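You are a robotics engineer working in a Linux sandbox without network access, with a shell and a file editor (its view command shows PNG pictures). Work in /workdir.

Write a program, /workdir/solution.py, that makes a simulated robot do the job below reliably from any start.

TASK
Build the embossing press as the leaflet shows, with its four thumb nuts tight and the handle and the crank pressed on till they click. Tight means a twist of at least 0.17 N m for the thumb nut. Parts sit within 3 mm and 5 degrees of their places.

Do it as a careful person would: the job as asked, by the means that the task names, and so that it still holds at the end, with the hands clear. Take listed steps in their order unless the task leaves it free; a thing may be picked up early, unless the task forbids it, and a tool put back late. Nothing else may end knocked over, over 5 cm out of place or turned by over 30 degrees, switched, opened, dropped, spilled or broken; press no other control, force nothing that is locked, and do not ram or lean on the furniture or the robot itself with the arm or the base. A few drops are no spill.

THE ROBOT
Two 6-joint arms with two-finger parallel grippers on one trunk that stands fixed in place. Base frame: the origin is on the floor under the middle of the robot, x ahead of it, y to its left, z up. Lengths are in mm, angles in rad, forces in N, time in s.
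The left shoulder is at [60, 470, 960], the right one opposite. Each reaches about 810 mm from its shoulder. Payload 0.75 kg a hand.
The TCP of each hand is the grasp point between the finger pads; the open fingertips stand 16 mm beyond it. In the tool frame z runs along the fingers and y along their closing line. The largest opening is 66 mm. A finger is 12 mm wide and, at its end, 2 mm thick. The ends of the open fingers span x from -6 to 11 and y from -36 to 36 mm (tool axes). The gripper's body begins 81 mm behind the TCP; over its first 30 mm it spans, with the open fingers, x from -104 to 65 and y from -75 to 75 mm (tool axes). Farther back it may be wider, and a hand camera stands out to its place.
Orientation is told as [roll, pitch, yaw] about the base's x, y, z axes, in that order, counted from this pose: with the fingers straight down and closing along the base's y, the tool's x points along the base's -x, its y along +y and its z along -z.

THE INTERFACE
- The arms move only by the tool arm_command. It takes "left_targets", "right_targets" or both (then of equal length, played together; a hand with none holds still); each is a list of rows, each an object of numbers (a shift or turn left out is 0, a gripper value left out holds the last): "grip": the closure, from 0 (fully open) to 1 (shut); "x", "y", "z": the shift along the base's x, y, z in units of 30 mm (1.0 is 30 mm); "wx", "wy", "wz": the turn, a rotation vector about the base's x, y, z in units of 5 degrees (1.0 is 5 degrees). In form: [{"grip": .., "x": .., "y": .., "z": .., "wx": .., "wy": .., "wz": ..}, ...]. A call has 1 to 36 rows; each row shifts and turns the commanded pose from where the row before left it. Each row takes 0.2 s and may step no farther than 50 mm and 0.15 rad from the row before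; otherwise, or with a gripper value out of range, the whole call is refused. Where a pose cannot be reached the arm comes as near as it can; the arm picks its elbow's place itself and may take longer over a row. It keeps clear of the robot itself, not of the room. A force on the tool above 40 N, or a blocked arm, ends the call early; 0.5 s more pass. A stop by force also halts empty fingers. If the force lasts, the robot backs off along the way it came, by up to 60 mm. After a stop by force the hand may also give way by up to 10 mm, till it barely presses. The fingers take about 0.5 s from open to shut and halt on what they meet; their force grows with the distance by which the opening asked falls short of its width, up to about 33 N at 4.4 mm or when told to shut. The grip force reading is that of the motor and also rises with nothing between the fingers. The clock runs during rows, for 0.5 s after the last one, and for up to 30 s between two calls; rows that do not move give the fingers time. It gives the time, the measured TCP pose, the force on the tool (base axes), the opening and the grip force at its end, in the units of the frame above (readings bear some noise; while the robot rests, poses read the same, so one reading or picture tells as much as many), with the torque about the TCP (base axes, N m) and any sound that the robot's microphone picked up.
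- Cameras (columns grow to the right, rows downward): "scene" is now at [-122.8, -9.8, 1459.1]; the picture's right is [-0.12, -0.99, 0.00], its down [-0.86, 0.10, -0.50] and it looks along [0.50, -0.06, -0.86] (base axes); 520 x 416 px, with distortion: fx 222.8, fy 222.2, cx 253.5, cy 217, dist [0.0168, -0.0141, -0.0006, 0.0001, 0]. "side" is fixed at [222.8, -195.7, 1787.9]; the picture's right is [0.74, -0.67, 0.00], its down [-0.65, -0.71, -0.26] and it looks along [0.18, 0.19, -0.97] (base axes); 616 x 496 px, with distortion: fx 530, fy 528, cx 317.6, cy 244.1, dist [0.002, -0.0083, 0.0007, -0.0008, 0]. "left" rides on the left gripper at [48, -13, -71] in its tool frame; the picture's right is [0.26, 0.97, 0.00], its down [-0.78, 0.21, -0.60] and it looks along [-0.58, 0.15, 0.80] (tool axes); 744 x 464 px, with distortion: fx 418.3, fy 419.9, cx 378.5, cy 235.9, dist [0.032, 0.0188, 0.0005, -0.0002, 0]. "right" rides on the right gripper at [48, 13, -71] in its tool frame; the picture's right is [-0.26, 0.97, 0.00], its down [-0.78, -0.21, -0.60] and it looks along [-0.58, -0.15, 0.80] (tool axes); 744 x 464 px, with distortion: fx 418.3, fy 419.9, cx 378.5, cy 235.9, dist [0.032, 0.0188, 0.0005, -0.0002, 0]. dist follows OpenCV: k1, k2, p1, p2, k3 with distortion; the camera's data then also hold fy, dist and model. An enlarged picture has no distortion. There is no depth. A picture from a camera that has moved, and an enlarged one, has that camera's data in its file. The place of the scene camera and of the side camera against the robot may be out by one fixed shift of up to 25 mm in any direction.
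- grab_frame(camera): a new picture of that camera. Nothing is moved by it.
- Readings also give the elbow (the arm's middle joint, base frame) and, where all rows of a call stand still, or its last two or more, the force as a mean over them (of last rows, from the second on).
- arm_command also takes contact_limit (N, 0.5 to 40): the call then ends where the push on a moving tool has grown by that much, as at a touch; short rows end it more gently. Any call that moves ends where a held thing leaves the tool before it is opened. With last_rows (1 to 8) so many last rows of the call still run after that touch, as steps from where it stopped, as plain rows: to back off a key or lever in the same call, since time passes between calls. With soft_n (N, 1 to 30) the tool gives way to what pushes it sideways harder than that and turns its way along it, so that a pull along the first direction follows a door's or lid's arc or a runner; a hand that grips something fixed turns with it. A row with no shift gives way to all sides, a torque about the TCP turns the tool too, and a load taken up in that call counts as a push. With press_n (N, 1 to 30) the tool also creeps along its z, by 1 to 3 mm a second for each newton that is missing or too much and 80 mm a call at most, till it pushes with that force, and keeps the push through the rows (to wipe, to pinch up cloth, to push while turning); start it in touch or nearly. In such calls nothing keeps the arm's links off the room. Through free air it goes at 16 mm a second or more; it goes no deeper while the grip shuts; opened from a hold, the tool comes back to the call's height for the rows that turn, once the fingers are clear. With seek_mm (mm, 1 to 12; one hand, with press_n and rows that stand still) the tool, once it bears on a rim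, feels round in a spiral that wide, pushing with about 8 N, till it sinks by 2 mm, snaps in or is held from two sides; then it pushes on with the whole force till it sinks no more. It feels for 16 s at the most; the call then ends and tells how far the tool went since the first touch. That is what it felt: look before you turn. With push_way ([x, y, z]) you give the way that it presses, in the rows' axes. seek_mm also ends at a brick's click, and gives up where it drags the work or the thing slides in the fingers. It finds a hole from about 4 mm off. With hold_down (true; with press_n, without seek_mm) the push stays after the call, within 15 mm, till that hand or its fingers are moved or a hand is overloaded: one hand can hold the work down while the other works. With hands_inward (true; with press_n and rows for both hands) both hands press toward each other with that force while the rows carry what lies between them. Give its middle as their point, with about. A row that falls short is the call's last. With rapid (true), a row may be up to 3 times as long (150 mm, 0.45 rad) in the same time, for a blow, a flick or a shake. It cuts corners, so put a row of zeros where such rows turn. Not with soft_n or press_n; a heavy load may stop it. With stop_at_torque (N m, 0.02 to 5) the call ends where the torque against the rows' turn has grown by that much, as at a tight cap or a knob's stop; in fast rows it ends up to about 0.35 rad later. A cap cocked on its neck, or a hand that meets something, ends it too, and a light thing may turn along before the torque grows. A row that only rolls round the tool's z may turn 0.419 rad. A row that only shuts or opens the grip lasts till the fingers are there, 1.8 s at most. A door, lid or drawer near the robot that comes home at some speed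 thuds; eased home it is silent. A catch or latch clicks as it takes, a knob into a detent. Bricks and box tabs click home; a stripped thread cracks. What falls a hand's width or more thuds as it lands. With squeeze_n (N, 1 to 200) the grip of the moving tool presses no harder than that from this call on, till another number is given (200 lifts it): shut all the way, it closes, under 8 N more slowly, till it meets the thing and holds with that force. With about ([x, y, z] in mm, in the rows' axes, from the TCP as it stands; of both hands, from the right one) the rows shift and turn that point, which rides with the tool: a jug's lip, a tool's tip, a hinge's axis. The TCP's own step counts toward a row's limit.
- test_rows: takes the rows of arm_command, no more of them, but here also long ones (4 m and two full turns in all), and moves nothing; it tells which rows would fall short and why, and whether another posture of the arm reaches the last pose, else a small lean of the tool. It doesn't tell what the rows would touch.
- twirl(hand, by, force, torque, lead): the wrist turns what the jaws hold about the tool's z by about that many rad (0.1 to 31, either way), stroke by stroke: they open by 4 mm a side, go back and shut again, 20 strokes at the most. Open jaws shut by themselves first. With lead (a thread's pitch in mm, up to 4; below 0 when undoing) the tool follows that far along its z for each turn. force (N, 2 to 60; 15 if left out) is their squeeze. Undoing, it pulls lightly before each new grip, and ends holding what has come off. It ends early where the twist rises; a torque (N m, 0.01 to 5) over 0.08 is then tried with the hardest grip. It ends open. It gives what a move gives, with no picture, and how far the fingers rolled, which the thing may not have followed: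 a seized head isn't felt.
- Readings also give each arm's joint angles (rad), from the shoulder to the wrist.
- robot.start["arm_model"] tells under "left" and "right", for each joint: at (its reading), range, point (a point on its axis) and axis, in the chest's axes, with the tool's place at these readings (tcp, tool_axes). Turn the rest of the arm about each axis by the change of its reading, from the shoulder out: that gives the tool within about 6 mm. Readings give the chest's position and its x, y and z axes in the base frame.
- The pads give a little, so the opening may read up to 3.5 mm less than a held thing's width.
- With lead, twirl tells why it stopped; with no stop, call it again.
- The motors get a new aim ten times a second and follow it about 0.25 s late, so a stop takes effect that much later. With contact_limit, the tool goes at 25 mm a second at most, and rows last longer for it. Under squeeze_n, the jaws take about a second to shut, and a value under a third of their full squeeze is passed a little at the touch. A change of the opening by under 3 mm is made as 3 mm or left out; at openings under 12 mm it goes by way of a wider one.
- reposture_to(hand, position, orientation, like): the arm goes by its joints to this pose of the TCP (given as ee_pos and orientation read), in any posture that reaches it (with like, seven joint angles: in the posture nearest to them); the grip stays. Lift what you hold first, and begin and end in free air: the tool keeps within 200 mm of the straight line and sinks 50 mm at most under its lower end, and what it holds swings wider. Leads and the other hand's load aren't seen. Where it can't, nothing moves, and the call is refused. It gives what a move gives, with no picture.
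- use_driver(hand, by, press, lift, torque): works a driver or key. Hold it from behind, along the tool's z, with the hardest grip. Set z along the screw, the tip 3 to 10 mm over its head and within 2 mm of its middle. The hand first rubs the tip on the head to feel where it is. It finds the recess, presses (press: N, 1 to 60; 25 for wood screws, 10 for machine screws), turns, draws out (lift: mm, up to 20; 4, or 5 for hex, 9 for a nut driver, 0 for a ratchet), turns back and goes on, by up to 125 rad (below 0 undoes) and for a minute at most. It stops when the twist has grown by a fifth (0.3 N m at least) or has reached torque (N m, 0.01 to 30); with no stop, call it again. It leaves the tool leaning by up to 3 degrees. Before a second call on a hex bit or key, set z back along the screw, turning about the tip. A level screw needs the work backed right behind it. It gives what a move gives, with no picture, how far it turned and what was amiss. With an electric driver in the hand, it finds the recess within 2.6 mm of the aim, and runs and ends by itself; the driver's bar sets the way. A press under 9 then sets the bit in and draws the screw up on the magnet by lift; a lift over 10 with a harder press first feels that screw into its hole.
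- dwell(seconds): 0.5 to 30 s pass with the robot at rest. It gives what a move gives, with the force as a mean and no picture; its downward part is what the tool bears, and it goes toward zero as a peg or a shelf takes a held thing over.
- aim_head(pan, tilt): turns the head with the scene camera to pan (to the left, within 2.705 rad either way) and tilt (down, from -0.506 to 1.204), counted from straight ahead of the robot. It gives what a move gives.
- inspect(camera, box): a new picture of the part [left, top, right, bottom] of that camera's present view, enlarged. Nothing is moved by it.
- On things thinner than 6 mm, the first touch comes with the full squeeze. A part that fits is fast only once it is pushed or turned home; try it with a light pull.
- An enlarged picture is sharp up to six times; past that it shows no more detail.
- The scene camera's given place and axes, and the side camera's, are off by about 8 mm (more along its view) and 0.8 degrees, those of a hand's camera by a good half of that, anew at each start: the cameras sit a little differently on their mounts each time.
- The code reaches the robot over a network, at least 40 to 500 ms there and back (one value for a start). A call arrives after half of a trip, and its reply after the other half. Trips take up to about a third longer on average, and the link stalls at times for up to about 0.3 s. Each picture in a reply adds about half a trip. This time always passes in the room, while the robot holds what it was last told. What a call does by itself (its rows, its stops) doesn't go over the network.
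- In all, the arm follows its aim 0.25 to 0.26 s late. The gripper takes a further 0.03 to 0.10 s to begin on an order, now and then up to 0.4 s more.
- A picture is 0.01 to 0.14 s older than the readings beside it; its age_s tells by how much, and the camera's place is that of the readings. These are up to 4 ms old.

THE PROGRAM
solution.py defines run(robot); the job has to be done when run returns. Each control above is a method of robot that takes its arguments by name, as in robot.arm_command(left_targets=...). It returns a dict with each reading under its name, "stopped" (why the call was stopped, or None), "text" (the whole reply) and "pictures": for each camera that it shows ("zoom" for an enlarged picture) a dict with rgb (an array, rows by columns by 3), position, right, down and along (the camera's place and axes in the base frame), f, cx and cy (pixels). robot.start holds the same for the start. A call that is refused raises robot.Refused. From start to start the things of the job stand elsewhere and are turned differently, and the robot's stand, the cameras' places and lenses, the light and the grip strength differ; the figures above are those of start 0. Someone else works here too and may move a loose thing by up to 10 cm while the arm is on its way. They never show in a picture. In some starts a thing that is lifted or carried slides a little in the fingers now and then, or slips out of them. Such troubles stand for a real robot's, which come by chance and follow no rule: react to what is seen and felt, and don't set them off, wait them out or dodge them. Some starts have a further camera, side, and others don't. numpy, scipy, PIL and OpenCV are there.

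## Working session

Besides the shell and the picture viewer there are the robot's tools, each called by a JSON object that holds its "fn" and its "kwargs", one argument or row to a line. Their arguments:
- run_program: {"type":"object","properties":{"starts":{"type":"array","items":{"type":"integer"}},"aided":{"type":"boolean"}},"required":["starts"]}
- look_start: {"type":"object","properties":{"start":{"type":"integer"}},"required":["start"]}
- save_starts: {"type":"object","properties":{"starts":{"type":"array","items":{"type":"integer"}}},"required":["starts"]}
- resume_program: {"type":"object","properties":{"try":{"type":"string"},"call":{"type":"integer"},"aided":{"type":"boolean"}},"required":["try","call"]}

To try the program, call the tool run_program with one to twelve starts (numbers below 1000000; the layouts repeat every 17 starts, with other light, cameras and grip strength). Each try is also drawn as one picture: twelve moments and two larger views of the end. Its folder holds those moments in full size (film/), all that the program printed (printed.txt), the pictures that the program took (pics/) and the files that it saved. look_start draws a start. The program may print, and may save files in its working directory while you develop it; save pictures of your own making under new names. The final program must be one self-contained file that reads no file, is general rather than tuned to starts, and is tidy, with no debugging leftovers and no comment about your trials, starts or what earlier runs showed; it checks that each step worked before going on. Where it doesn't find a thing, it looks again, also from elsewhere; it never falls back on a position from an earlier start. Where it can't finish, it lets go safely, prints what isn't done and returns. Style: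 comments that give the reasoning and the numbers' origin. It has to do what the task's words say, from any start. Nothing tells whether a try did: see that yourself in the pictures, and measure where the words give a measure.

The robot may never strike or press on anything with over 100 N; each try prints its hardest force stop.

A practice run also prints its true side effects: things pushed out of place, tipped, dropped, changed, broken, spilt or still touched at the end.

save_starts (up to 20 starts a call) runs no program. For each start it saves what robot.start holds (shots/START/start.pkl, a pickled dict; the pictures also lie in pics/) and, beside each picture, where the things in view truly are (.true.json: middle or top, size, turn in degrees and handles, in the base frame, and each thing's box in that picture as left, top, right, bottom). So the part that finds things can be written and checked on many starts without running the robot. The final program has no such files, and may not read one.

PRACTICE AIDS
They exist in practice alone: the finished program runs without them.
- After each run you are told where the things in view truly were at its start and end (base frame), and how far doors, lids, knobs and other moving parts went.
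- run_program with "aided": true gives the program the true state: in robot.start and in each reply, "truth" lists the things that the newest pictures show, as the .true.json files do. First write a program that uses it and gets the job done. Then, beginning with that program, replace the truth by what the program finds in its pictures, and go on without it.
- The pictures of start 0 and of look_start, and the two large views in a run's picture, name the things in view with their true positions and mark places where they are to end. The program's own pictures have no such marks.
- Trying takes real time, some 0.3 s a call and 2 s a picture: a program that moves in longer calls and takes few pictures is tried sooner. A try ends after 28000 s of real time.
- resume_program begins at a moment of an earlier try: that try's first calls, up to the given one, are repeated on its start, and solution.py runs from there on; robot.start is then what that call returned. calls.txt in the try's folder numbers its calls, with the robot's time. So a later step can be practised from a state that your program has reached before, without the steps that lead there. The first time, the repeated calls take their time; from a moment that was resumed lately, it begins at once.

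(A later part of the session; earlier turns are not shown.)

```bash
cd /workdir && wc -l src/*.py && cat src/a_geom.py src/d_chain.py src/f_arm.py
```

```text
   231 src/a_geom.py
   133 src/b_shapes.py
   321 src/c_vision.py
    71 src/d_chain.py
   114 src/e_belief.py
   186 src/f_arm.py
   101 src/g_sight.py
   129 src/h_survey.py
   290 src/i_plan.py
   300 src/j_hands.py
   133 src/k_base.py
   189 src/l_fit.py
   202 src/m_job.py
  2400 total
import functools
import itertools
from contextlib import suppress

import cv2
import numpy as np
from scipy.spatial import ConvexHull
from scipy.spatial.transform import Rotation

# ----------------------------------------------------------------------------------------------
# Poses: 4 x 4 matrices in mm. A "step" is a shift and a rotation vector, both in the outer axes,
# the turn being about the pose's own origin.
# ----------------------------------------------------------------------------------------------

X, Y, Z = np.eye(3)
DEG = np.pi / 180


def rot(vector):
    return cv2.Rodrigues(np.asarray(vector, float))[0]


def rotvec(matrix):
    return Rotation.from_matrix(matrix[:3, :3]).as_rotvec()


def norm(v):
    return np.sqrt((np.asarray(v, float) ** 2).sum(-1))


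def unit(v):
    return np.asarray(v, float) / np.maximum(norm(v), 1e-9)[..., None]


def wrap(angle, period=2 * np.pi):
    return (angle + period / 2) % period - period / 2


def pose(position=(0, 0, 0), axes=None):
    T = np.eye(4)
    T[:3, 3] = position
    if axes is not None:
        T[:3, :3] = axes
    return T


def flat_pose(x, y, z, yaw=0.0):
    return pose((x, y, z), rot(Z * yaw))


def turn(vector):
    return pose(axes=rot(vector))


def yaw_of(T):
    return np.arctan2(T[1, 0], T[0, 0])


def inv(T):
    return pose(-T[:3, :3].T @ T[:3, 3], T[:3, :3].T)


def apply(T, points):
    return np.asarray(points, float) @ T[:3, :3].T + T[:3, 3]


def shifted(T, shift):
    return pose(T[:3, 3] + shift, T[:3, :3])


def stepped(T, step):
    return pose(T[:3, 3] + step[:3], rot(step[3:]) @ T[:3, :3])


def step_between(A, B):
    return np.r_[B[:3, 3] - A[:3, 3], rotvec(B[:3, :3] @ A[:3, :3].T)]


def skew(v):
    return np.array([[0, -v[2], v[1]], [v[2], 0, -v[0]], [-v[1], v[0], 0]])


def spread(xy, z, tilt, yaw):
    """Covariance of a step from standard deviations in mm and degrees."""
    return np.diag(np.array([xy, xy, z, tilt * DEG, tilt * DEG, yaw * DEG]) ** 2)


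def in_axes(R, cov):
    """The covariance of a step, after its axes have been turned by R."""
    both = np.kron(np.eye(2), R[:3, :3])
    return both @ cov @ both.T


# ----------------------------------------------------------------------------------------------
# Shapes: unions of convex solids, which give edges to look for, hide edges, and collide.
# ----------------------------------------------------------------------------------------------

class Solid:
    """A convex solid: bounding planes (outward normal, offset), and samples of its edges.

    An edge sample is [point, tangent, normal 1, normal 2, radius]. The point lies on the axis of
    the edge's rounding, so the side of a rod is just an edge with no faces and a large radius.
    """

    def __init__(self, planes, edges, corners, colour):
        self.planes = np.asarray(planes, float)
        self.edges = np.asarray(edges, float).reshape(-1, 13)
        self.corners = np.asarray(corners, float)
        self.colour = colour
        self.middle = self.corners.mean(0)
        self.reach = norm(self.corners - self.middle).max()

    def moved(self, T):
        R = T[:3, :3]
        normals = self.planes[:, :3] @ R.T
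        edges = self.edges.copy()
        edges[:, :12] = (edges[:, :12].reshape(-1, 3) @ R.T).reshape(-1, 12)
        edges[:, :3] += T[:3, 3]
        return Solid(np.c_[normals, self.planes[:, 3] + normals @ T[:3, 3]], edges,
                     apply(T, self.corners), self.colour)


def line_samples(a, b, n1, n2, radius, pitch):
    count = max(1, int(round(norm(b - a) / pitch)))
    return [np.r_[a + (b - a) * (i + 0.5) / count, unit(b - a), n1, n2, radius] for i in range(count)]


def ring_samples(centre, axis, radius, is_hole, pitch):
    """The rim of a rod or of a hole in a face whose normal is axis. A hole shows only with its face."""
    u = np.roll(axis, 1)
    v = np.cross(axis, u)
    count = max(12, int(2 * np.pi * radius / pitch))
    spokes = [u * np.cos(a) + v * np.sin(a) for a in (np.arange(count) + 0.5) * 2 * np.pi / count]
    return [np.r_[centre + radius * s, np.cross(axis, s), axis, axis if is_hole else s, 0] for s in spokes]


def box(xs, ys, zs, colour, rounding=0.2, holes=(), pitch=2.0):
    """A box with rounded edges; holes are (x, y, radius) and go through it along z."""
    lo, hi = np.sort(np.array([xs, ys, zs], float), axis=1).T
    ends = np.array([lo + rounding, hi - rounding])
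    edges = []
    for along, i, j in itertools.product(range(3), (0, 1), (0, 1)):
        first, second = (along + 1) % 3, (along + 2) % 3
        a, b = ends.copy()
        a[first] = b[first] = ends[i, first]
        a[second] = b[second] = ends[j, second]
        edges += line_samples(a, b, np.eye(3)[first] * (2 * i - 1), np.eye(3)[second] * (2 * j - 1), rounding, pitch)
    for x, y, radius in holes:
        edges += ring_samples(np.array([x, y, hi[2]]), Z, radius, True, 1.2)
        edges += ring_samples(np.array([x, y, lo[2]]), -Z, radius, True, 1.2)
    planes = np.r_[np.c_[np.eye(3), hi], np.c_[-np.eye(3), -lo]]
    return Solid(planes, edges, list(itertools.product(*zip(lo, hi))), colour)


def rod(axis, through, span, radius, colour, bevel=(0, 0), bore=0, pitch=2.0):
    """A round rod along one of the part's axes; its two ends may be bevelled, and it may be bored."""
    ends = [np.asarray(through, float) + axis * s for s in span]
    edges = []
    for end, way, cut in zip(ends, (-axis, axis), bevel):
        edges += ring_samples(end, way, radius - cut, False, 0.75 * pitch)
        if bore:
            edges += ring_samples(end, way, bore, True, 1.2)
    a, b = ends[0] + axis * bevel[0], ends[1] - axis * bevel[1]
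    none = np.zeros(3)
    edges += line_samples(a, b, none, none, radius, pitch) + line_samples(b, a, none, none, radius, pitch)
    u = np.roll(axis, 1)
    spokes = [u * np.cos(k * np.pi / 6) + np.cross(axis, u) * np.sin(k * np.pi / 6) for k in range(12)]
    planes = [np.r_[s, s @ ends[0] + radius] for s in spokes]
    planes += [np.r_[-axis, -axis @ ends[0]], np.r_[axis, axis @ ends[1]]]
    return Solid(planes, edges, [end + radius * s for end in ends for s in spokes], colour)


def hull(corners, colour, pitch=1.5):
    corners = np.asarray(corners, float)
    faces = ConvexHull(corners)
    edges = []
    for i, neighbours in enumerate(faces.neighbors):
        for j in neighbours[neighbours > i]:
            n1, n2 = faces.equations[i, :3], faces.equations[j, :3]
            if n1 @ n2 < 0.97:
                a, b = corners[np.intersect1d(faces.simplices[i], faces.simplices[j])]
                edges += line_samples(a, b, n1, n2, 0, pitch)
    return Solid(np.unique(faces.equations.round(5), axis=0) * [1, 1, 1, -1], edges, corners, colour)


def depth_in(solids, points):
    """How deep each point lies in the union; outside it is minus the distance, underrated at corners."""
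    depth = np.full(len(points), -1e3)
    for solid in solids:
        depth = np.maximum(depth, (solid.planes[:, 3] - points @ solid.planes[:, :3].T).min(1))
    return depth


def hidden(solids, points, eye, owners=None, margin=-0.15):
    """Which points have a solid between them and the eye. A point's own solid doesn't count."""
    result = np.zeros(len(points), bool)
    rays = eye - points
    lengths = norm(rays)
    rays = rays / lengths[:, None]
    for index, solid in enumerate(solids):
        offset = solid.middle - points
        nearest = np.clip((offset * rays).sum(1), 0, lengths)
        near = (norm(offset - nearest[:, None] * rays) < solid.reach + margin) & ~result
        if owners is not None:
            near &= owners != index
        if not near.any():
            continue
        room = solid.planes[:, 3] + margin - points[near] @ solid.planes[:, :3].T
        rate = rays[near] @ solid.planes[:, :3].T
        rate[np.abs(rate) < 1e-9] = 1e-9
        meet = room / rate
        enter = np.maximum(np.where(rate < 0, meet, -1e9).max(1), 0.5)
        leave = np.minimum(np.where(rate > 0, meet, 1e9).min(1), lengths[near])
        result[near] = enter < leave
    return result


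def joined(*solids):
    """One part from several solids: edges that lie in a seam or inside it are dropped."""
    for solid in solids:
        e = solid.edges
        others = [s for s in solids if s is not solid]
        keep = np.ones(len(e), bool)
        for out, back in ((e[:, 6:9], e[:, 9:12]), (e[:, 9:12], e[:, 6:9])):
            keep &= depth_in(others, e[:, :3] + out * (e[:, 12:] + 0.4) + back * (e[:, 12:] - 0.4)) < 0
        solid.edges = e[keep | ((e[:, 6:9] == e[:, 9:12]).all(1))]
    return list(solids)


def placed(solids, T):
    return [solid.moved(T) for solid in solids]


# ----------------------------------------------------------------------------------------------
# Kinematics.
# ----------------------------------------------------------------------------------------------

MOVING = [0, 1, 3, 4, 5, 6]         # of the seven joints in the readings, the third is rigid
DOWN = np.diag([-1.0, 1.0, -1.0])   # the tool's axes at the orientation [0, 0, 0]


def spun(axis, angles, vectors):
    """Vectors turned about one axis, each by its angle."""
    along = (vectors @ axis)[..., None] * axis
    return along + (vectors - along) * np.cos(angles)[..., None] - vectors @ skew(axis) * np.sin(angles)[..., None]


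def angle_about(axis, a, b):
    return np.arctan2(-(a @ skew(axis) * b).sum(-1), (a * b).sum(-1) - (a @ axis) * (b @ axis))


class Chain:
    """An arm as its model tells: a turntable, a shoulder, an elbow, and a wrist whose three axes meet."""

    def __init__(self, model, chest):
        self.at = np.array(model["at"])[MOVING]
        self.low, self.high = np.array(model["range"])[MOVING].T
        self.points = np.array(model["point"])[MOVING] + chest
        self.axes = unit(np.array(model["axis"])[MOVING])
        u, _, vt = np.linalg.svd(np.array(model["tool_axes"]).T)
        self.tool = pose(np.array(model["tcp"]) + chest, u @ vt)
        self.shoulder, self.elbow, self.wrist = self.points[[1, 2, 4]]
        self.wrist_in_tool = apply(inv(self.tool), self.wrist)

    def links(self, q):
        """The tool's pose, and a point and the axis of each joint."""
        R, t, points, axes = np.eye(3), np.zeros(3), [], []
        for point, axis, angle in zip(self.points, self.axes, q - self.at):
            points.append(R @ point + t)
            axes.append(R @ axis)
            R = R @ rot(axis * angle)
            t = points[-1] - R @ point
        return pose(t, R) @ self.tool, np.array(points), np.array(axes)

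    def pose(self, q):
        return self.links(q)[0]

    def jacobian(self, q):
        T, points, axes = self.links(q)
        return np.c_[np.cross(axes, T[:3, 3] - points), axes].T

    def solve(self, T, zeros, like=None):
        """The angles for one pose or many, with the elbow up and the forearm rolled like that posture's or else
        not right over; and the room (rad) that each has to a joint's end, a stretched elbow or a straight wrist."""
        a = self.axes
        upper, fore = self.elbow - self.shoulder, self.wrist - self.elbow
        goal = T[..., :3, :3] @ self.wrist_in_tool + T[..., :3, 3] - self.shoulder
        cosine = (norm(goal) ** 2 - upper @ upper - fore @ fore) / (2 * norm(upper) * norm(fore))
        swing = angle_about(a[0], upper + fore, goal)
        bend = np.arccos(np.clip(cosine, -1, 1)) - angle_about(a[2], upper, fore)
        lift = angle_about(a[1], upper + spun(a[2], bend, fore), spun(a[0], -swing, goal))
        across, along = (spun(a[2], -bend, spun(a[1], -lift, spun(a[0], -swing, T[..., :3, :3] @ (axis @ self.tool[:3, :3]))))
                         for axis in a[4:])
        pitch = np.arccos(np.clip(along @ a[3], -1, 1)) - np.arccos(a[3] @ a[5])
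        twist = angle_about(a[3], spun(a[4], pitch, a[5]), along)
        roll = angle_about(a[5], a[4], spun(a[4], -pitch, spun(a[3], -twist, across)))
        q = wrap(self.at + np.stack([swing, lift, bend, twist, pitch, roll], -1))
        keep = np.abs(q[..., 3:4]) < 2 if like is None else np.cos(q[..., 3:4] - like[3]) > 0
        q = np.where(keep, q, q * (1, 1, 1, 1, -1, 1) + (0, 0, 0, np.pi, 0, np.pi))
        straight, q = np.minimum(q[..., 2] - 0.2, np.abs(q[..., 4]) - 0.12), wrap(q - zeros)
        room = np.minimum(np.minimum(q - self.low, self.high - q).min(-1), straight)
        return q, np.where(cosine < 1, room, -1)


# ----------------------------------------------------------------------------------------------
# The arms.
# ----------------------------------------------------------------------------------------------

# A joint stops this far (rad) short of its aim, and sags by this much for each mm that its load
# stands out. Both come from comparing aims with readings; the rest is learnt move by move.
FRICTION = np.array([2.7, 13.2, 7.6, 3.0, 3.8, 2.5]) / 1e3
SAG = np.array([0, 4.3, 2.8, 3.0, 1.0, 0]) / 1e5
SCATTER = np.array([1.3, 3.0, 4.5, 2.0, 3.5, 2.5]) / 1e3
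STIFFNESS = np.array([50, 265, 190, 55, 37, 9.5]) * 1e3      # N mm a rad, from the joints' lag under load
ROW_UNITS = np.array([30, 30, 30, 5 * DEG, 5 * DEG, 5 * DEG])
WIDEST, FULL_SQUEEZE = 66.0, 200


class Trouble(Exception):
    """A step didn't work out; whoever asked for it may try another way."""


class NoWay(Trouble):
    """A move wasn't begun, for lack of reach or room."""


class Arm:
    """One arm. Postures q are in the terms of the readings; poses T are true ones.

    The filter's unknowns are the joints' zero errors, the error of the arm's stand, and the
    rounding of the present readings.
    """

    holder = None

    def __init__(self, robot, name, belief):
        self.robot, self.name, self.belief, self.other = robot, name, belief, None
        self.side = 1 if name == "left" else -1
        self.chain = Chain(robot.start["arm_model"][name], robot.start["chest position"])
        self.zeros, self.rounding, self.stand = np.zeros(6), np.zeros(6), np.eye(4)
        # The task gives 2 to 6 degrees at the tool; pictures show that most of it is in the wrist.
        belief.add(self, np.diag(np.r_[[0.012] * 3, [0.04] * 3, [5] * 3, [0.008] * 3, [0] * 6] ** 2))
        self.q, self.squeeze, self.busy, self.clicks = self.chain.at, None, False, 0
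        self.held, self.width = None, 0.0       # the part in the fingers, and their opening on it
        self.read(robot.start)
        self.lose_aim()

    def pose_at(self, q):
        return self.stand @ self.chain.pose(q + self.zeros + self.rounding)

    def postures(self, T, like=None):
        """The postures that put the tool at these poses, and the room that each has."""
        return self.chain.solve(inv(self.stand) @ T, self.zeros + self.rounding, like)

    def reaches(self, T, room=0.03):
        return self.postures(T)[1].min() > room

    def motion(self, point):
        joints = np.kron(np.eye(2), self.stand[:3, :3]) @ self.chain.jacobian(self.q + self.zeros)
        joints = lever(point - self.T[:3, 3]) @ joints
        return np.c_[joints, lever(point - self.chain.shoulder), joints]

    def correct(self, change):
        self.zeros, self.rounding = self.zeros + change[:6], self.rounding + change[12:]
        shoulder = pose(self.chain.shoulder)
        self.stand = stepped(shoulder, change[6:12]) @ inv(shoulder) @ self.stand
        self.T = self.pose_at(self.q)

    def read(self, reply):
        axes = Rotation.from_euler("xyz", reply[self.name + "_orientation"]).as_matrix() @ DOWN
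        q = np.array(reply[self.name + "_joint angles"])[MOVING]
        # The pose is given more finely than the angles, so they are trimmed to it.
        miss = step_between(self.chain.pose(q), pose(reply[self.name + "_ee_pos"], axes))
        q = q + np.clip(np.linalg.lstsq(self.chain.jacobian(q), miss, rcond=None)[0], -0.01, 0.01)
        moved = np.abs(q - self.q)
        if moved.max() > 3e-4:
            # Encoder steps are 1.5 mrad; what the links flex by changes slowly with the posture.
            self.rounding = np.zeros(6)
            self.belief.forget(self.slot[12:], np.eye(6) * 0.0007 ** 2)
            self.belief.loosen(self.slot[:6], np.eye(6) * 0.0012 ** 2 * min(norm(moved), 1))
        self.q, self.T = q, self.pose_at(q)
        self.opening = reply[self.name + "_gripper_width"]
        self.force = np.array(reply[self.name + "_ft_force"])
        self.twist = np.array(reply[self.name + "_wrist_torque"]) @ -axes[:, 2]
        self.reply = reply

    def sag(self, q):
        T, points, axes = self.chain.links(q)
        loads = np.array([points[4]] * 3 + [T[:3, 3]] * 3)
        return SAG * np.cross(axes, loads - points)[:, 2]

    def lose_aim(self):
        self.aim, self.aligned = self.chain.pose(self.q), False
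        self.bias, self.bias_doubt = np.zeros(6), 9 * SCATTER ** 2

    def align(self):
        """Rows count from the commanded pose, which no reading tells; a move by the joints sets it anew."""
        aim = self.chain.pose(self.q + self.sag(self.q))
        position, angles = aim[:3, 3].round(1), Rotation.from_matrix(aim[:3, :3] @ DOWN).as_euler("xyz").round(3)
        with suppress(Trouble):     # it is refused too near to things, and then waits for another time
            self.call("reposture_to", hand=self.name, position=position.tolist(), orientation=angles.tolist(),
                      like=self.reply[self.name + "_joint angles"])
            self.aim = pose(position, Rotation.from_euler("xyz", angles).as_matrix() @ DOWN)
            self.bias, self.bias_doubt, self.aligned = np.zeros(6), 4 * SCATTER ** 2, True

    def call(self, control, **arguments):
        try:
            self.read(getattr(self.robot, control)(**arguments))
        except self.robot.Refused as refusal:
            raise Trouble(f"the {self.name} arm refused: {refusal}") from None
        self.other.read(self.reply)
        self.clicks += "click" in self.reply["text"]
        if self.reply["stopped"]:
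            for arm in (self, self.other):      # a stop makes the measured poses the commanded ones
                arm.lose_aim()
            raise Trouble(self.reply["stopped"])
        if self.grip_changed:
            raise Trouble(f"the {self.held.kind} has turned in the fingers or left them")

    @property
    def grip_changed(self):
        return self.held is not None and abs(self.opening - self.width) > 2.5

    def send(self, aims, opening=None, **options):
        """Play rows that lead through these aims of the joints."""
        rows, reached, aim = [], [], self.aim
        for q in aims:
            whole = step_between(aim, self.chain.pose(q))
            count = int(max(norm(whole[:3]) / 48, norm(whole[3:]) / 0.145) / (3 if "rapid" in options else 1)) + 1
            step = np.r_[np.round(whole[:3] / count, 1), np.round(whole[3:] / count, 4)]    # as the robot rounds
            for _ in range(count):
                aim = stepped(aim, step)
                reached.append(aim)
                rows.append(dict(zip(("x", "y", "z", "wx", "wy", "wz"), (step / ROW_UNITS).tolist())))
        if opening is not None:
            rows[0]["grip"] = float(np.clip(1 - opening / WIDEST, 0, 1))
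        for first in range(0, len(rows), 36):
            self.call("arm_command", **{self.name + "_targets": rows[first:first + 36]}, **options)
            self.aim = reached[first:first + 36][-1]

    def play(self, path, free=True, push=ORIGIN, **options):
        """Follow postures, aiming ahead by each joint's friction and by its lag under the push (N).
        A joint that isn't to move is aimed at the middle of its dead band, where friction holds it."""
        path = np.array([self.q] * 3 + list(path))
        ways = np.clip((path[3:] - path[:-3]) / 0.002, -1, 1)
        ways = np.where(np.abs(path[3:] - path[2:-1]) > 0.002, np.sign(path[3:] - path[2:-1]), ways)
        self.send([q + self.sag(q) + self.bias + way * FRICTION + push @ self.chain.jacobian(q)[:3] / STIFFNESS
                   for q, way in zip(path[3:], ways)], **options)
        if free:        # what is left over in free air is the arm's own error
            self.bias_doubt += SCATTER ** 2 * (0.1 + 3 * min(norm(path[-1] - path[0]), 1))
            gain = np.abs(ways[-1]) * self.bias_doubt / (self.bias_doubt + SCATTER ** 2)
            self.bias = np.clip(self.bias + gain * (path[-1] - self.q), -0.03, 0.03)
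            self.bias_doubt *= 1 - gain
            self.aligned &= np.abs(self.bias).max() < 0.02      # more than friction explains

    def relax(self):
        self.play([self.q], free=False)

    def line(self, start, goal, pitch=12.0, room=0.0):
        """Postures along the straight way from a posture to a pose, about pitch mm apart; None if out of reach."""
        T = self.pose_at(start)
        whole = step_between(T, goal)
        count = int(max(norm(whole[:3]), 200 * norm(whole[3:])) / pitch) + 1
        path, rooms = self.postures(np.array([stepped(T, whole * i / count) for i in range(count + 1)]), start)
        return list(path[1:]) if rooms[1:].min() > room and np.abs(np.diff(path, axis=0)).max() < 1 else None

    def slide(self, goal, pitch=12.0, **options):
        path = self.line(self.q, goal, pitch, room=-0.1)
        if path is None:
            raise NoWay(f"the {self.name} arm doesn't reach")
        self.play(path, **options)

    def miss(self, goal):
        """How far off the tool is, in mm; a turn counts as it shows 40 mm from the TCP."""
        step = step_between(self.T, goal)
        return max(norm(step[:3] * (1, 1, 0.7)), 40 * norm(step[3:]))

    def settle(self, goal, within, tries=5):
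        for _ in range(tries):
            if self.miss(goal) < within:
                break
            self.slide(goal)

    def grip(self, opening, squeeze=None):
        options = {} if squeeze in (None, self.squeeze) else {"squeeze_n": squeeze}
        self.squeeze = squeeze or self.squeeze
        row = {"grip": float(np.clip(1 - opening / WIDEST, 0, 1))}
        self.call("arm_command", **{self.name + "_targets": [row, row]}, **options)
```

```bash
cd /workdir && cat src/i_plan.py
```

```text
# ----------------------------------------------------------------------------------------------
# Moving about without touching anything, and finding places to look from.
# ----------------------------------------------------------------------------------------------

# The robot's own deck, and the end of the workplace on the right, where a wall is near.
ROOM = [box((-200, 185), (-700, 700), (500, 835), "black", pitch=60),
        box((-200, 1000), (-900, -640), (500, 1600), "white", pitch=60)]
# A hand as a few balls (middle and radius), which is enough to keep the two arms apart.
HAND_BALLS = np.array([(3, 0, -10, 38), (0, 0, -55, 60), (0, 45, -100, 50), (0, -45, -100, 50), (-70, 0, -110, 55),
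                       (45, 0, -90, 45), (0, 0, -160, 55)], float)
NUDGED, SHOVED = spread(0.4, 0.02, 0.02, 0.25), spread(3, 0.05, 0.05, 2.5)     # of a thing that stands level
NOWHERE = -1e4 * Z      # where a missing part is kept, out of everything's way


def cloud(solids, every=1):
    """Balls (middle and radius) along the solids' edges and the rods' axes."""
    clouds = [solid.edges[::every, [0, 1, 2, 12]] for solid in solids]
    for solid, dots in zip(solids, clouds):
        if len(dots) and dots[-1, 3] > 3:       # so that they don't bulge out of a rod's ends
            dots[:, 3] = np.clip(depth_in([solid], dots[:, :3]), 0, dots[:, 3])
    return np.concatenate(clouds)


def gap(solids, T, points):
    """The least distance (negative: overlap) between solids at pose T and a cloud, up to 25 mm."""
    local, least = apply(inv(T), points[:, :3]), 25.0
    for solid in solids:
        near = ((local > solid.corners.min(0) - 40) & (local < solid.corners.max(0) + 40)).all(1)
        if near.any():
            least = min(least, (-depth_in([solid], local[near]) - points[near, 3]).min())
    return least


class Obstacles:
    def __init__(self, solids):
        self.solids, self.points = solids, cloud(solids, 2)
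        self.lows, self.highs = (np.array([end(s.corners, 0) for s in solids]) for end in (np.min, np.max))

    def clearance(self, movers, T):
        """How near the movers, given in the axes of T, come to these solids or the table."""
        points = cloud(movers, 2)
        points[:, :3] = apply(T, points[:, :3])
        low, high = points[:, :3].min(0) - 40, points[:, :3].max(0) + 40
        near = itertools.compress(self.solids, ((self.highs > low) & (self.lows < high)).all(1))
        return min(apply(T, corners_of(movers))[:, 2].min() - TABLE, gap(near, np.eye(4), points),
                   gap(movers, T, self.points[((self.points[:, :3] > low) & (self.points[:, :3] < high)).all(1)]))


def balls(arm, q):
    T, joints, _ = arm.chain.links(q + arm.zeros)
    limbs = np.r_[np.linspace(joints[1], joints[2], 5), np.linspace(joints[2], joints[4], 7)]
    return np.r_[np.c_[apply(T, HAND_BALLS[:, :3]), HAND_BALLS[:, 3]], np.c_[limbs, np.full(len(limbs), 55)]]


def apart(first, second):
    return (norm(first[:, None, :3] - second[:, :3]) - first[:, None, 3] - second[:, 3]).min()


def backed(T, distance):
    return T @ pose(-Z * distance)


def lean_of(T):
    return np.arccos(np.clip(-T[..., 2, 2], -1, 1))


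def inward(arm, T):
    return unit((arm.chain.shoulder - apply(T, arm.chain.wrist_in_tool)) * (1, 1, 0))


def within_reach(arm, T):
    """The pose, moved toward the shoulder or away from it as far as is needed to reach it."""
    poses = np.array([shifted(T, inward(arm, T) * d) for d in sorted(range(-100, 200, 10), key=abs)])
    return poses[np.argmax(arm.postures(poses)[1] > 0.02)]


def strain(q, room):
    """A cost for postures in which fine moves are poor: near an end, or with the forearm rolled over."""
    cramped = 10 * np.maximum(0.3 - room, 0) + 40 * np.maximum(0.15 - room, 0)
    return np.where(room > 0.05, cramped + 2 * np.maximum(np.abs(q[..., 3]) - 1.6, 0), np.inf)


def sweep(arm, start, end):
    """Postures that go by the joints from one posture to another, at some 170 mm a second."""
    far = norm(arm.chain.pose(end)[:3, 3] - arm.chain.pose(start)[:3, 3])
    return list(np.linspace(start, end, int(max(far / 35, np.abs(end - start).max() / 0.13)) + 2))


class Mover(Survey):
    def obstacles(self, *but):
        return Obstacles([s for part in self.parts if part not in (self.table, *but) for s in part.body] + ROOM)

    def route(self, arm, goal, opening):
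        """The clearest way to the goal, and by how many mm it lacks room: direct if that is free,
        else rising first and coming down at the end, else also drawing in toward the shoulder."""
        movers = fingers(opening) + PALM + (placed(arm.held.solids, arm.held.local) if arm.held else [])
        obstacles, others = self.obstacles(arm.held), balls(arm.other, arm.other.q)

        def room(q):
            return min(obstacles.clearance(movers, arm.pose_at(q)), apart(balls(arm, q), others))

        last = arm.postures(goal)[0]
        ends = [(arm.T[:3, 3], room(arm.q) - 1.5), (goal[:3, 3], room(last) - 1.5)]
        low, high = sorted((arm.T[2, 3], goal[2, 3]))
        best = (np.inf, None)

        def way_out(q, height, pull):
            T, path = arm.pose_at(q), [q]
            over = within_reach(arm, shifted(T, Z * (height - T[2, 3]))) if T[2, 3] < height else T
            inner = within_reach(arm, shifted(over, pull * inward(arm, over)))
            for start, end in ((T, over), (over, inner)):       # through a straight wrist, only the joints' way leads
                if norm(start[:3, 3] - end[:3, 3]) > 1 and arm.reaches(end, 0):
                    path += arm.line(path[-1], end, pitch=22) or sweep(arm, path[-1], arm.postures(end)[0])
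            return path

        for pull, height in itertools.product((0, 120, 240), (low, high + 25, high + 70, high + 120, high + 190)):
            up, down = way_out(arm.q, height, pull), way_out(last, height, pull)
            path, lack = up[1:-1] + sweep(arm, up[-1], down[-1]) + down[::-1], 0
            # A moving arm trails and cuts corners, so it wants 18 mm of room except near the two ends.
            for q in path:
                place = arm.pose_at(q)[:3, 3]
                lack = max(lack, min(18, *(slack + 0.15 * norm(place - end) for end, slack in ends)) - room(q))
                if lack >= best[0]:
                    break
            else:
                best = (lack, path)
            if lack == 0:
                break
        return best

    def travel(self, arm, goal, opening=None):
        """Bring the tool to a pose through free air; the other arm makes way if need be."""
        if not arm.reaches(goal, 0.0):
            raise NoWay(f"the {arm.name} arm doesn't reach")
        other, widest = arm.other, max(arm.opening, opening or 0)
        if apart(balls(arm, arm.postures(goal)[0]), balls(other, other.q)) < 15:
            self.park(other)
        lack, path = self.route(arm, goal, widest)
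        if lack > 6 and not other.busy and self.base is not None:
            arm.busy, was_busy = True, arm.busy
            with suppress(NoWay):
                self.park(other)
            arm.busy = was_busy
            lack, path = self.route(arm, goal, widest)
        if lack > 13:
            raise NoWay(f"the {arm.name} arm has no free way")
        arm.play(path, opening=opening)
        if not arm.aligned:
            arm.align()

    def park(self, arm):
        """Beside the head camera's view of the table, and high above all that is on it."""
        goal = pose((300, arm.side * 400, 1080), DOWN)
        if arm.busy:
            raise NoWay("the arms are in each other's way")
        if arm.miss(goal) > 20:
            self.travel(arm, goal)

    def eye_poses(self, arm, point):
        """Tool poses all round from which the hand's camera looks at the point between its open fingers."""
        rolls = np.array([turn(Z * roll * DEG) @ turn(-X * 0.15) @ inv(arm.camera.local) for roll in range(0, 360, 15)])
        for distance, elevation, azimuth in itertools.product((260, 320, 400), (22, 34, 48), range(0, 360, 15)):
            along = rot(Z * azimuth * DEG) @ rot(Y * elevation * DEG) @ X
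            right = unit(np.cross(along, Z))
            poses = pose(point - distance * along, np.c_[right, np.cross(along, right), along]) @ rolls
            costs = strain(*arm.postures(poses)) + 2 * lean_of(poses)
            if costs.min() < 2.6:
                yield poses[costs.argmin()]

    def watch(self, arm, point, things, facing, shun):
        """Put the hand's camera where it sees most of the things, across the other hand's line of
        sight and along the facing direction, and clear of the postures that the other arm will take."""
        other, camera = arm.other, arm.camera
        obstacles, hand = self.obstacles(), fingers(WIDEST) + PALM
        others = np.concatenate([balls(other, q) for q in (other.q, *shun)])
        scored = []
        for T in self.eye_poses(arm, point):
            q = arm.postures(T)[0]
            if T[2, 3] < TABLE + 60 or apart(balls(arm, q), others) < 30 or obstacles.clearance(hand, T) < 20:
                continue
            lens = Pinhole(T @ camera.local, camera.f, camera.centre, camera.size)
            sight = unit(point - lens.eye)
            score = (0.6 * abs(sight @ facing) - 0.5 * abs(sight @ unit(point - other.camera.T[:3, 3])) + 0.4 * sight[2]
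                     - 0.04 * np.abs(q - arm.q).max() - norm(point - lens.eye) / 600)
            scored.append((score, T, lens))
        working = other.pose_at(shun[0])
        blinds = placed(fingers(other.opening) + PALM, working)
        screens = [blinds + [s for part in self.parts if part is not thing and part.kind not in GROUND for s in part.body]
                   for thing in things]
        things = [Thing(t.kind, working @ t.local) if t.holder is other else t for t in things]

        def worth(score, _, lens):
            shares = [len(Outline(lens, t.solids, t.T, near_sight(lens, s, t.corners), 10 ** 6).points) / len(cloud(t.solids))
                      for t, s in zip(things, screens)]
            return score + 2.5 * np.mean(np.sqrt(shares))

        for _, goal, _ in sorted(sorted(scored, key=lambda s: -s[0])[:30], key=lambda s: -worth(*s)):
            with suppress(NoWay):
                return self.travel(arm, goal, WIDEST)
        raise NoWay(f"the {arm.name} hand finds no place to look from")

    def look_down(self, arm, point, distance, roll=0.0, lean=0.0):
        """Put the hand's camera over the point, the hand leaning no more than its reach asks."""
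        outward = point - arm.chain.shoulder
        obstacles = self.obstacles()
        for angle in np.arange(lean, 1.2, 0.1):
            T = pose(axes=rot(Z * np.arctan2(outward[1], outward[0])) @ rot(-Y * angle) @ DOWN @ rot(Z * roll))
            T = shifted(T, point - apply(T @ arm.camera.local, distance * unit((0, -0.15, 1))))
            if arm.reaches(T, 0.15) and obstacles.clearance(fingers(WIDEST) + PALM, T) > 20:
                return self.travel(arm, T, WIDEST)
        raise NoWay(f"the {arm.name} hand finds no place to look from")

    def tiles(self):
        """The workplace in three overlapping pictures of about 1 mm a pixel."""
        return [self.head.look(np.array([(500, y + side * 285, TABLE) for side in SIDES])) for y in (270, -50, -370)]

    def survey(self):
        """Calibrate the hands' cameras, and find everything with the head's."""
        for arm in self.arms:       # the fingers' outlines against the bright wall tell where the camera sits
            arm.align()
            self.travel(arm, pose((520, arm.side * 330, 1180), rot(-1.1 * Y) @ DOWN))
            for opening in (WIDEST, 20):
                arm.grip(opening)
                arm.fingers.solids = fingers(arm.opening)
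                self.see([arm.camera.look()], arm.fingers)
            arm.grip(WIDEST)
            self.park(arm)
        self.robot.aim_head(pan=0.0, tilt=0.9)
        picture = self.robot.grab_frame(camera="scene")["pictures"]["scene"]
        self.head = self.belief.add(Camera(self.robot, "scene", picture, camera_pose(picture)), spread(14, 16, 0.6, 0.6))
        tiles, wide = self.tiles(), self.head.look(np.r_[WORKPLACE, WORKPLACE[2:] + Z * 300])
        for views in (tiles[1:2], tiles, [wide]):
            self.take_stock(views, {"base": 1})
        if not self.parts:
            raise Trouble("the base isn't in sight")
        self.base = self.parts[0]
        self.furniture(tiles, wide)
        for views, rests in ((tiles[::2], 1), (tiles, 5)):
            self.take_stock(views, KIT, rests)
        for kind, count in KIT.items():     # what is hidden now is looked for when its turn comes
            for _ in range(count - len(self.of_kind(kind))):
                self.new_part(kind, shifted(self.trays[0].T, NOWHERE)).lost = True

    def calibrate(self):
        """Views of the base from several postures tell the joints' zero errors."""
        self.find_lost("base")
        for arm in self.arms:
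            for roll, lean in ((0, 0), (1.2, 0.3), (-1.2, 0)):
                self.look_down(arm, apply(self.base.T, Z * 30), 290, roll, lean)
                self.check_base(arm)
            self.park(arm)

    def check_base(self, arm, *moves):
        if not self.see([arm.camera.look()], self.base, *moves):
            self.lose(self.base)

    def lose(self, part):
        part.lost = True
        raise Trouble(f"the {part.kind} isn't where it should be")

    def refind(self, part):
        """Look for a part that isn't where it was thought to be: round that place, then all over
        the table, then with the hands' cameras behind the press and the trays' tall parts."""
        for arm in self.arms:
            self.park(arm)
        was = np.r_[part.middle[:2], TABLE + 20]
        if not (part.middle[2] > TABLE and self.glance(self.head, part, NUDGED)):
            self.belief.put(part, pose(was + NOWHERE), np.eye(6))
            found = next((f for views in self.searching_views(was) for f in self.best_found(views, part.kind, 1, 5, part)), None)
            if found is None:
                raise Trouble(f"the {part.kind} is nowhere to be seen")
            self.adopt(part, *found)
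        part.lost = False

    def searching_views(self, place):
        yield [self.head.look(place[None], 130)]
        yield self.tiles()
        behind = [apply(tray_.T, (70, side * 70, 20)) for tray_ in self.trays for side in SIDES]
        for point in (place, np.r_[self.base.T[:2, 3] + (110, 0), TABLE], *behind):
            arm = min(self.arms, key=lambda a: norm(a.chain.shoulder - point) + 1000 * (a.held is not None))
            with suppress(Trouble):
                self.look_down(arm, point, 360)
                yield [arm.camera.look()]

    def find_lost(self, kind):
        for part in self.parts:
            if part.lost and part.kind in ("base", kind):
                self.refind(part)
```

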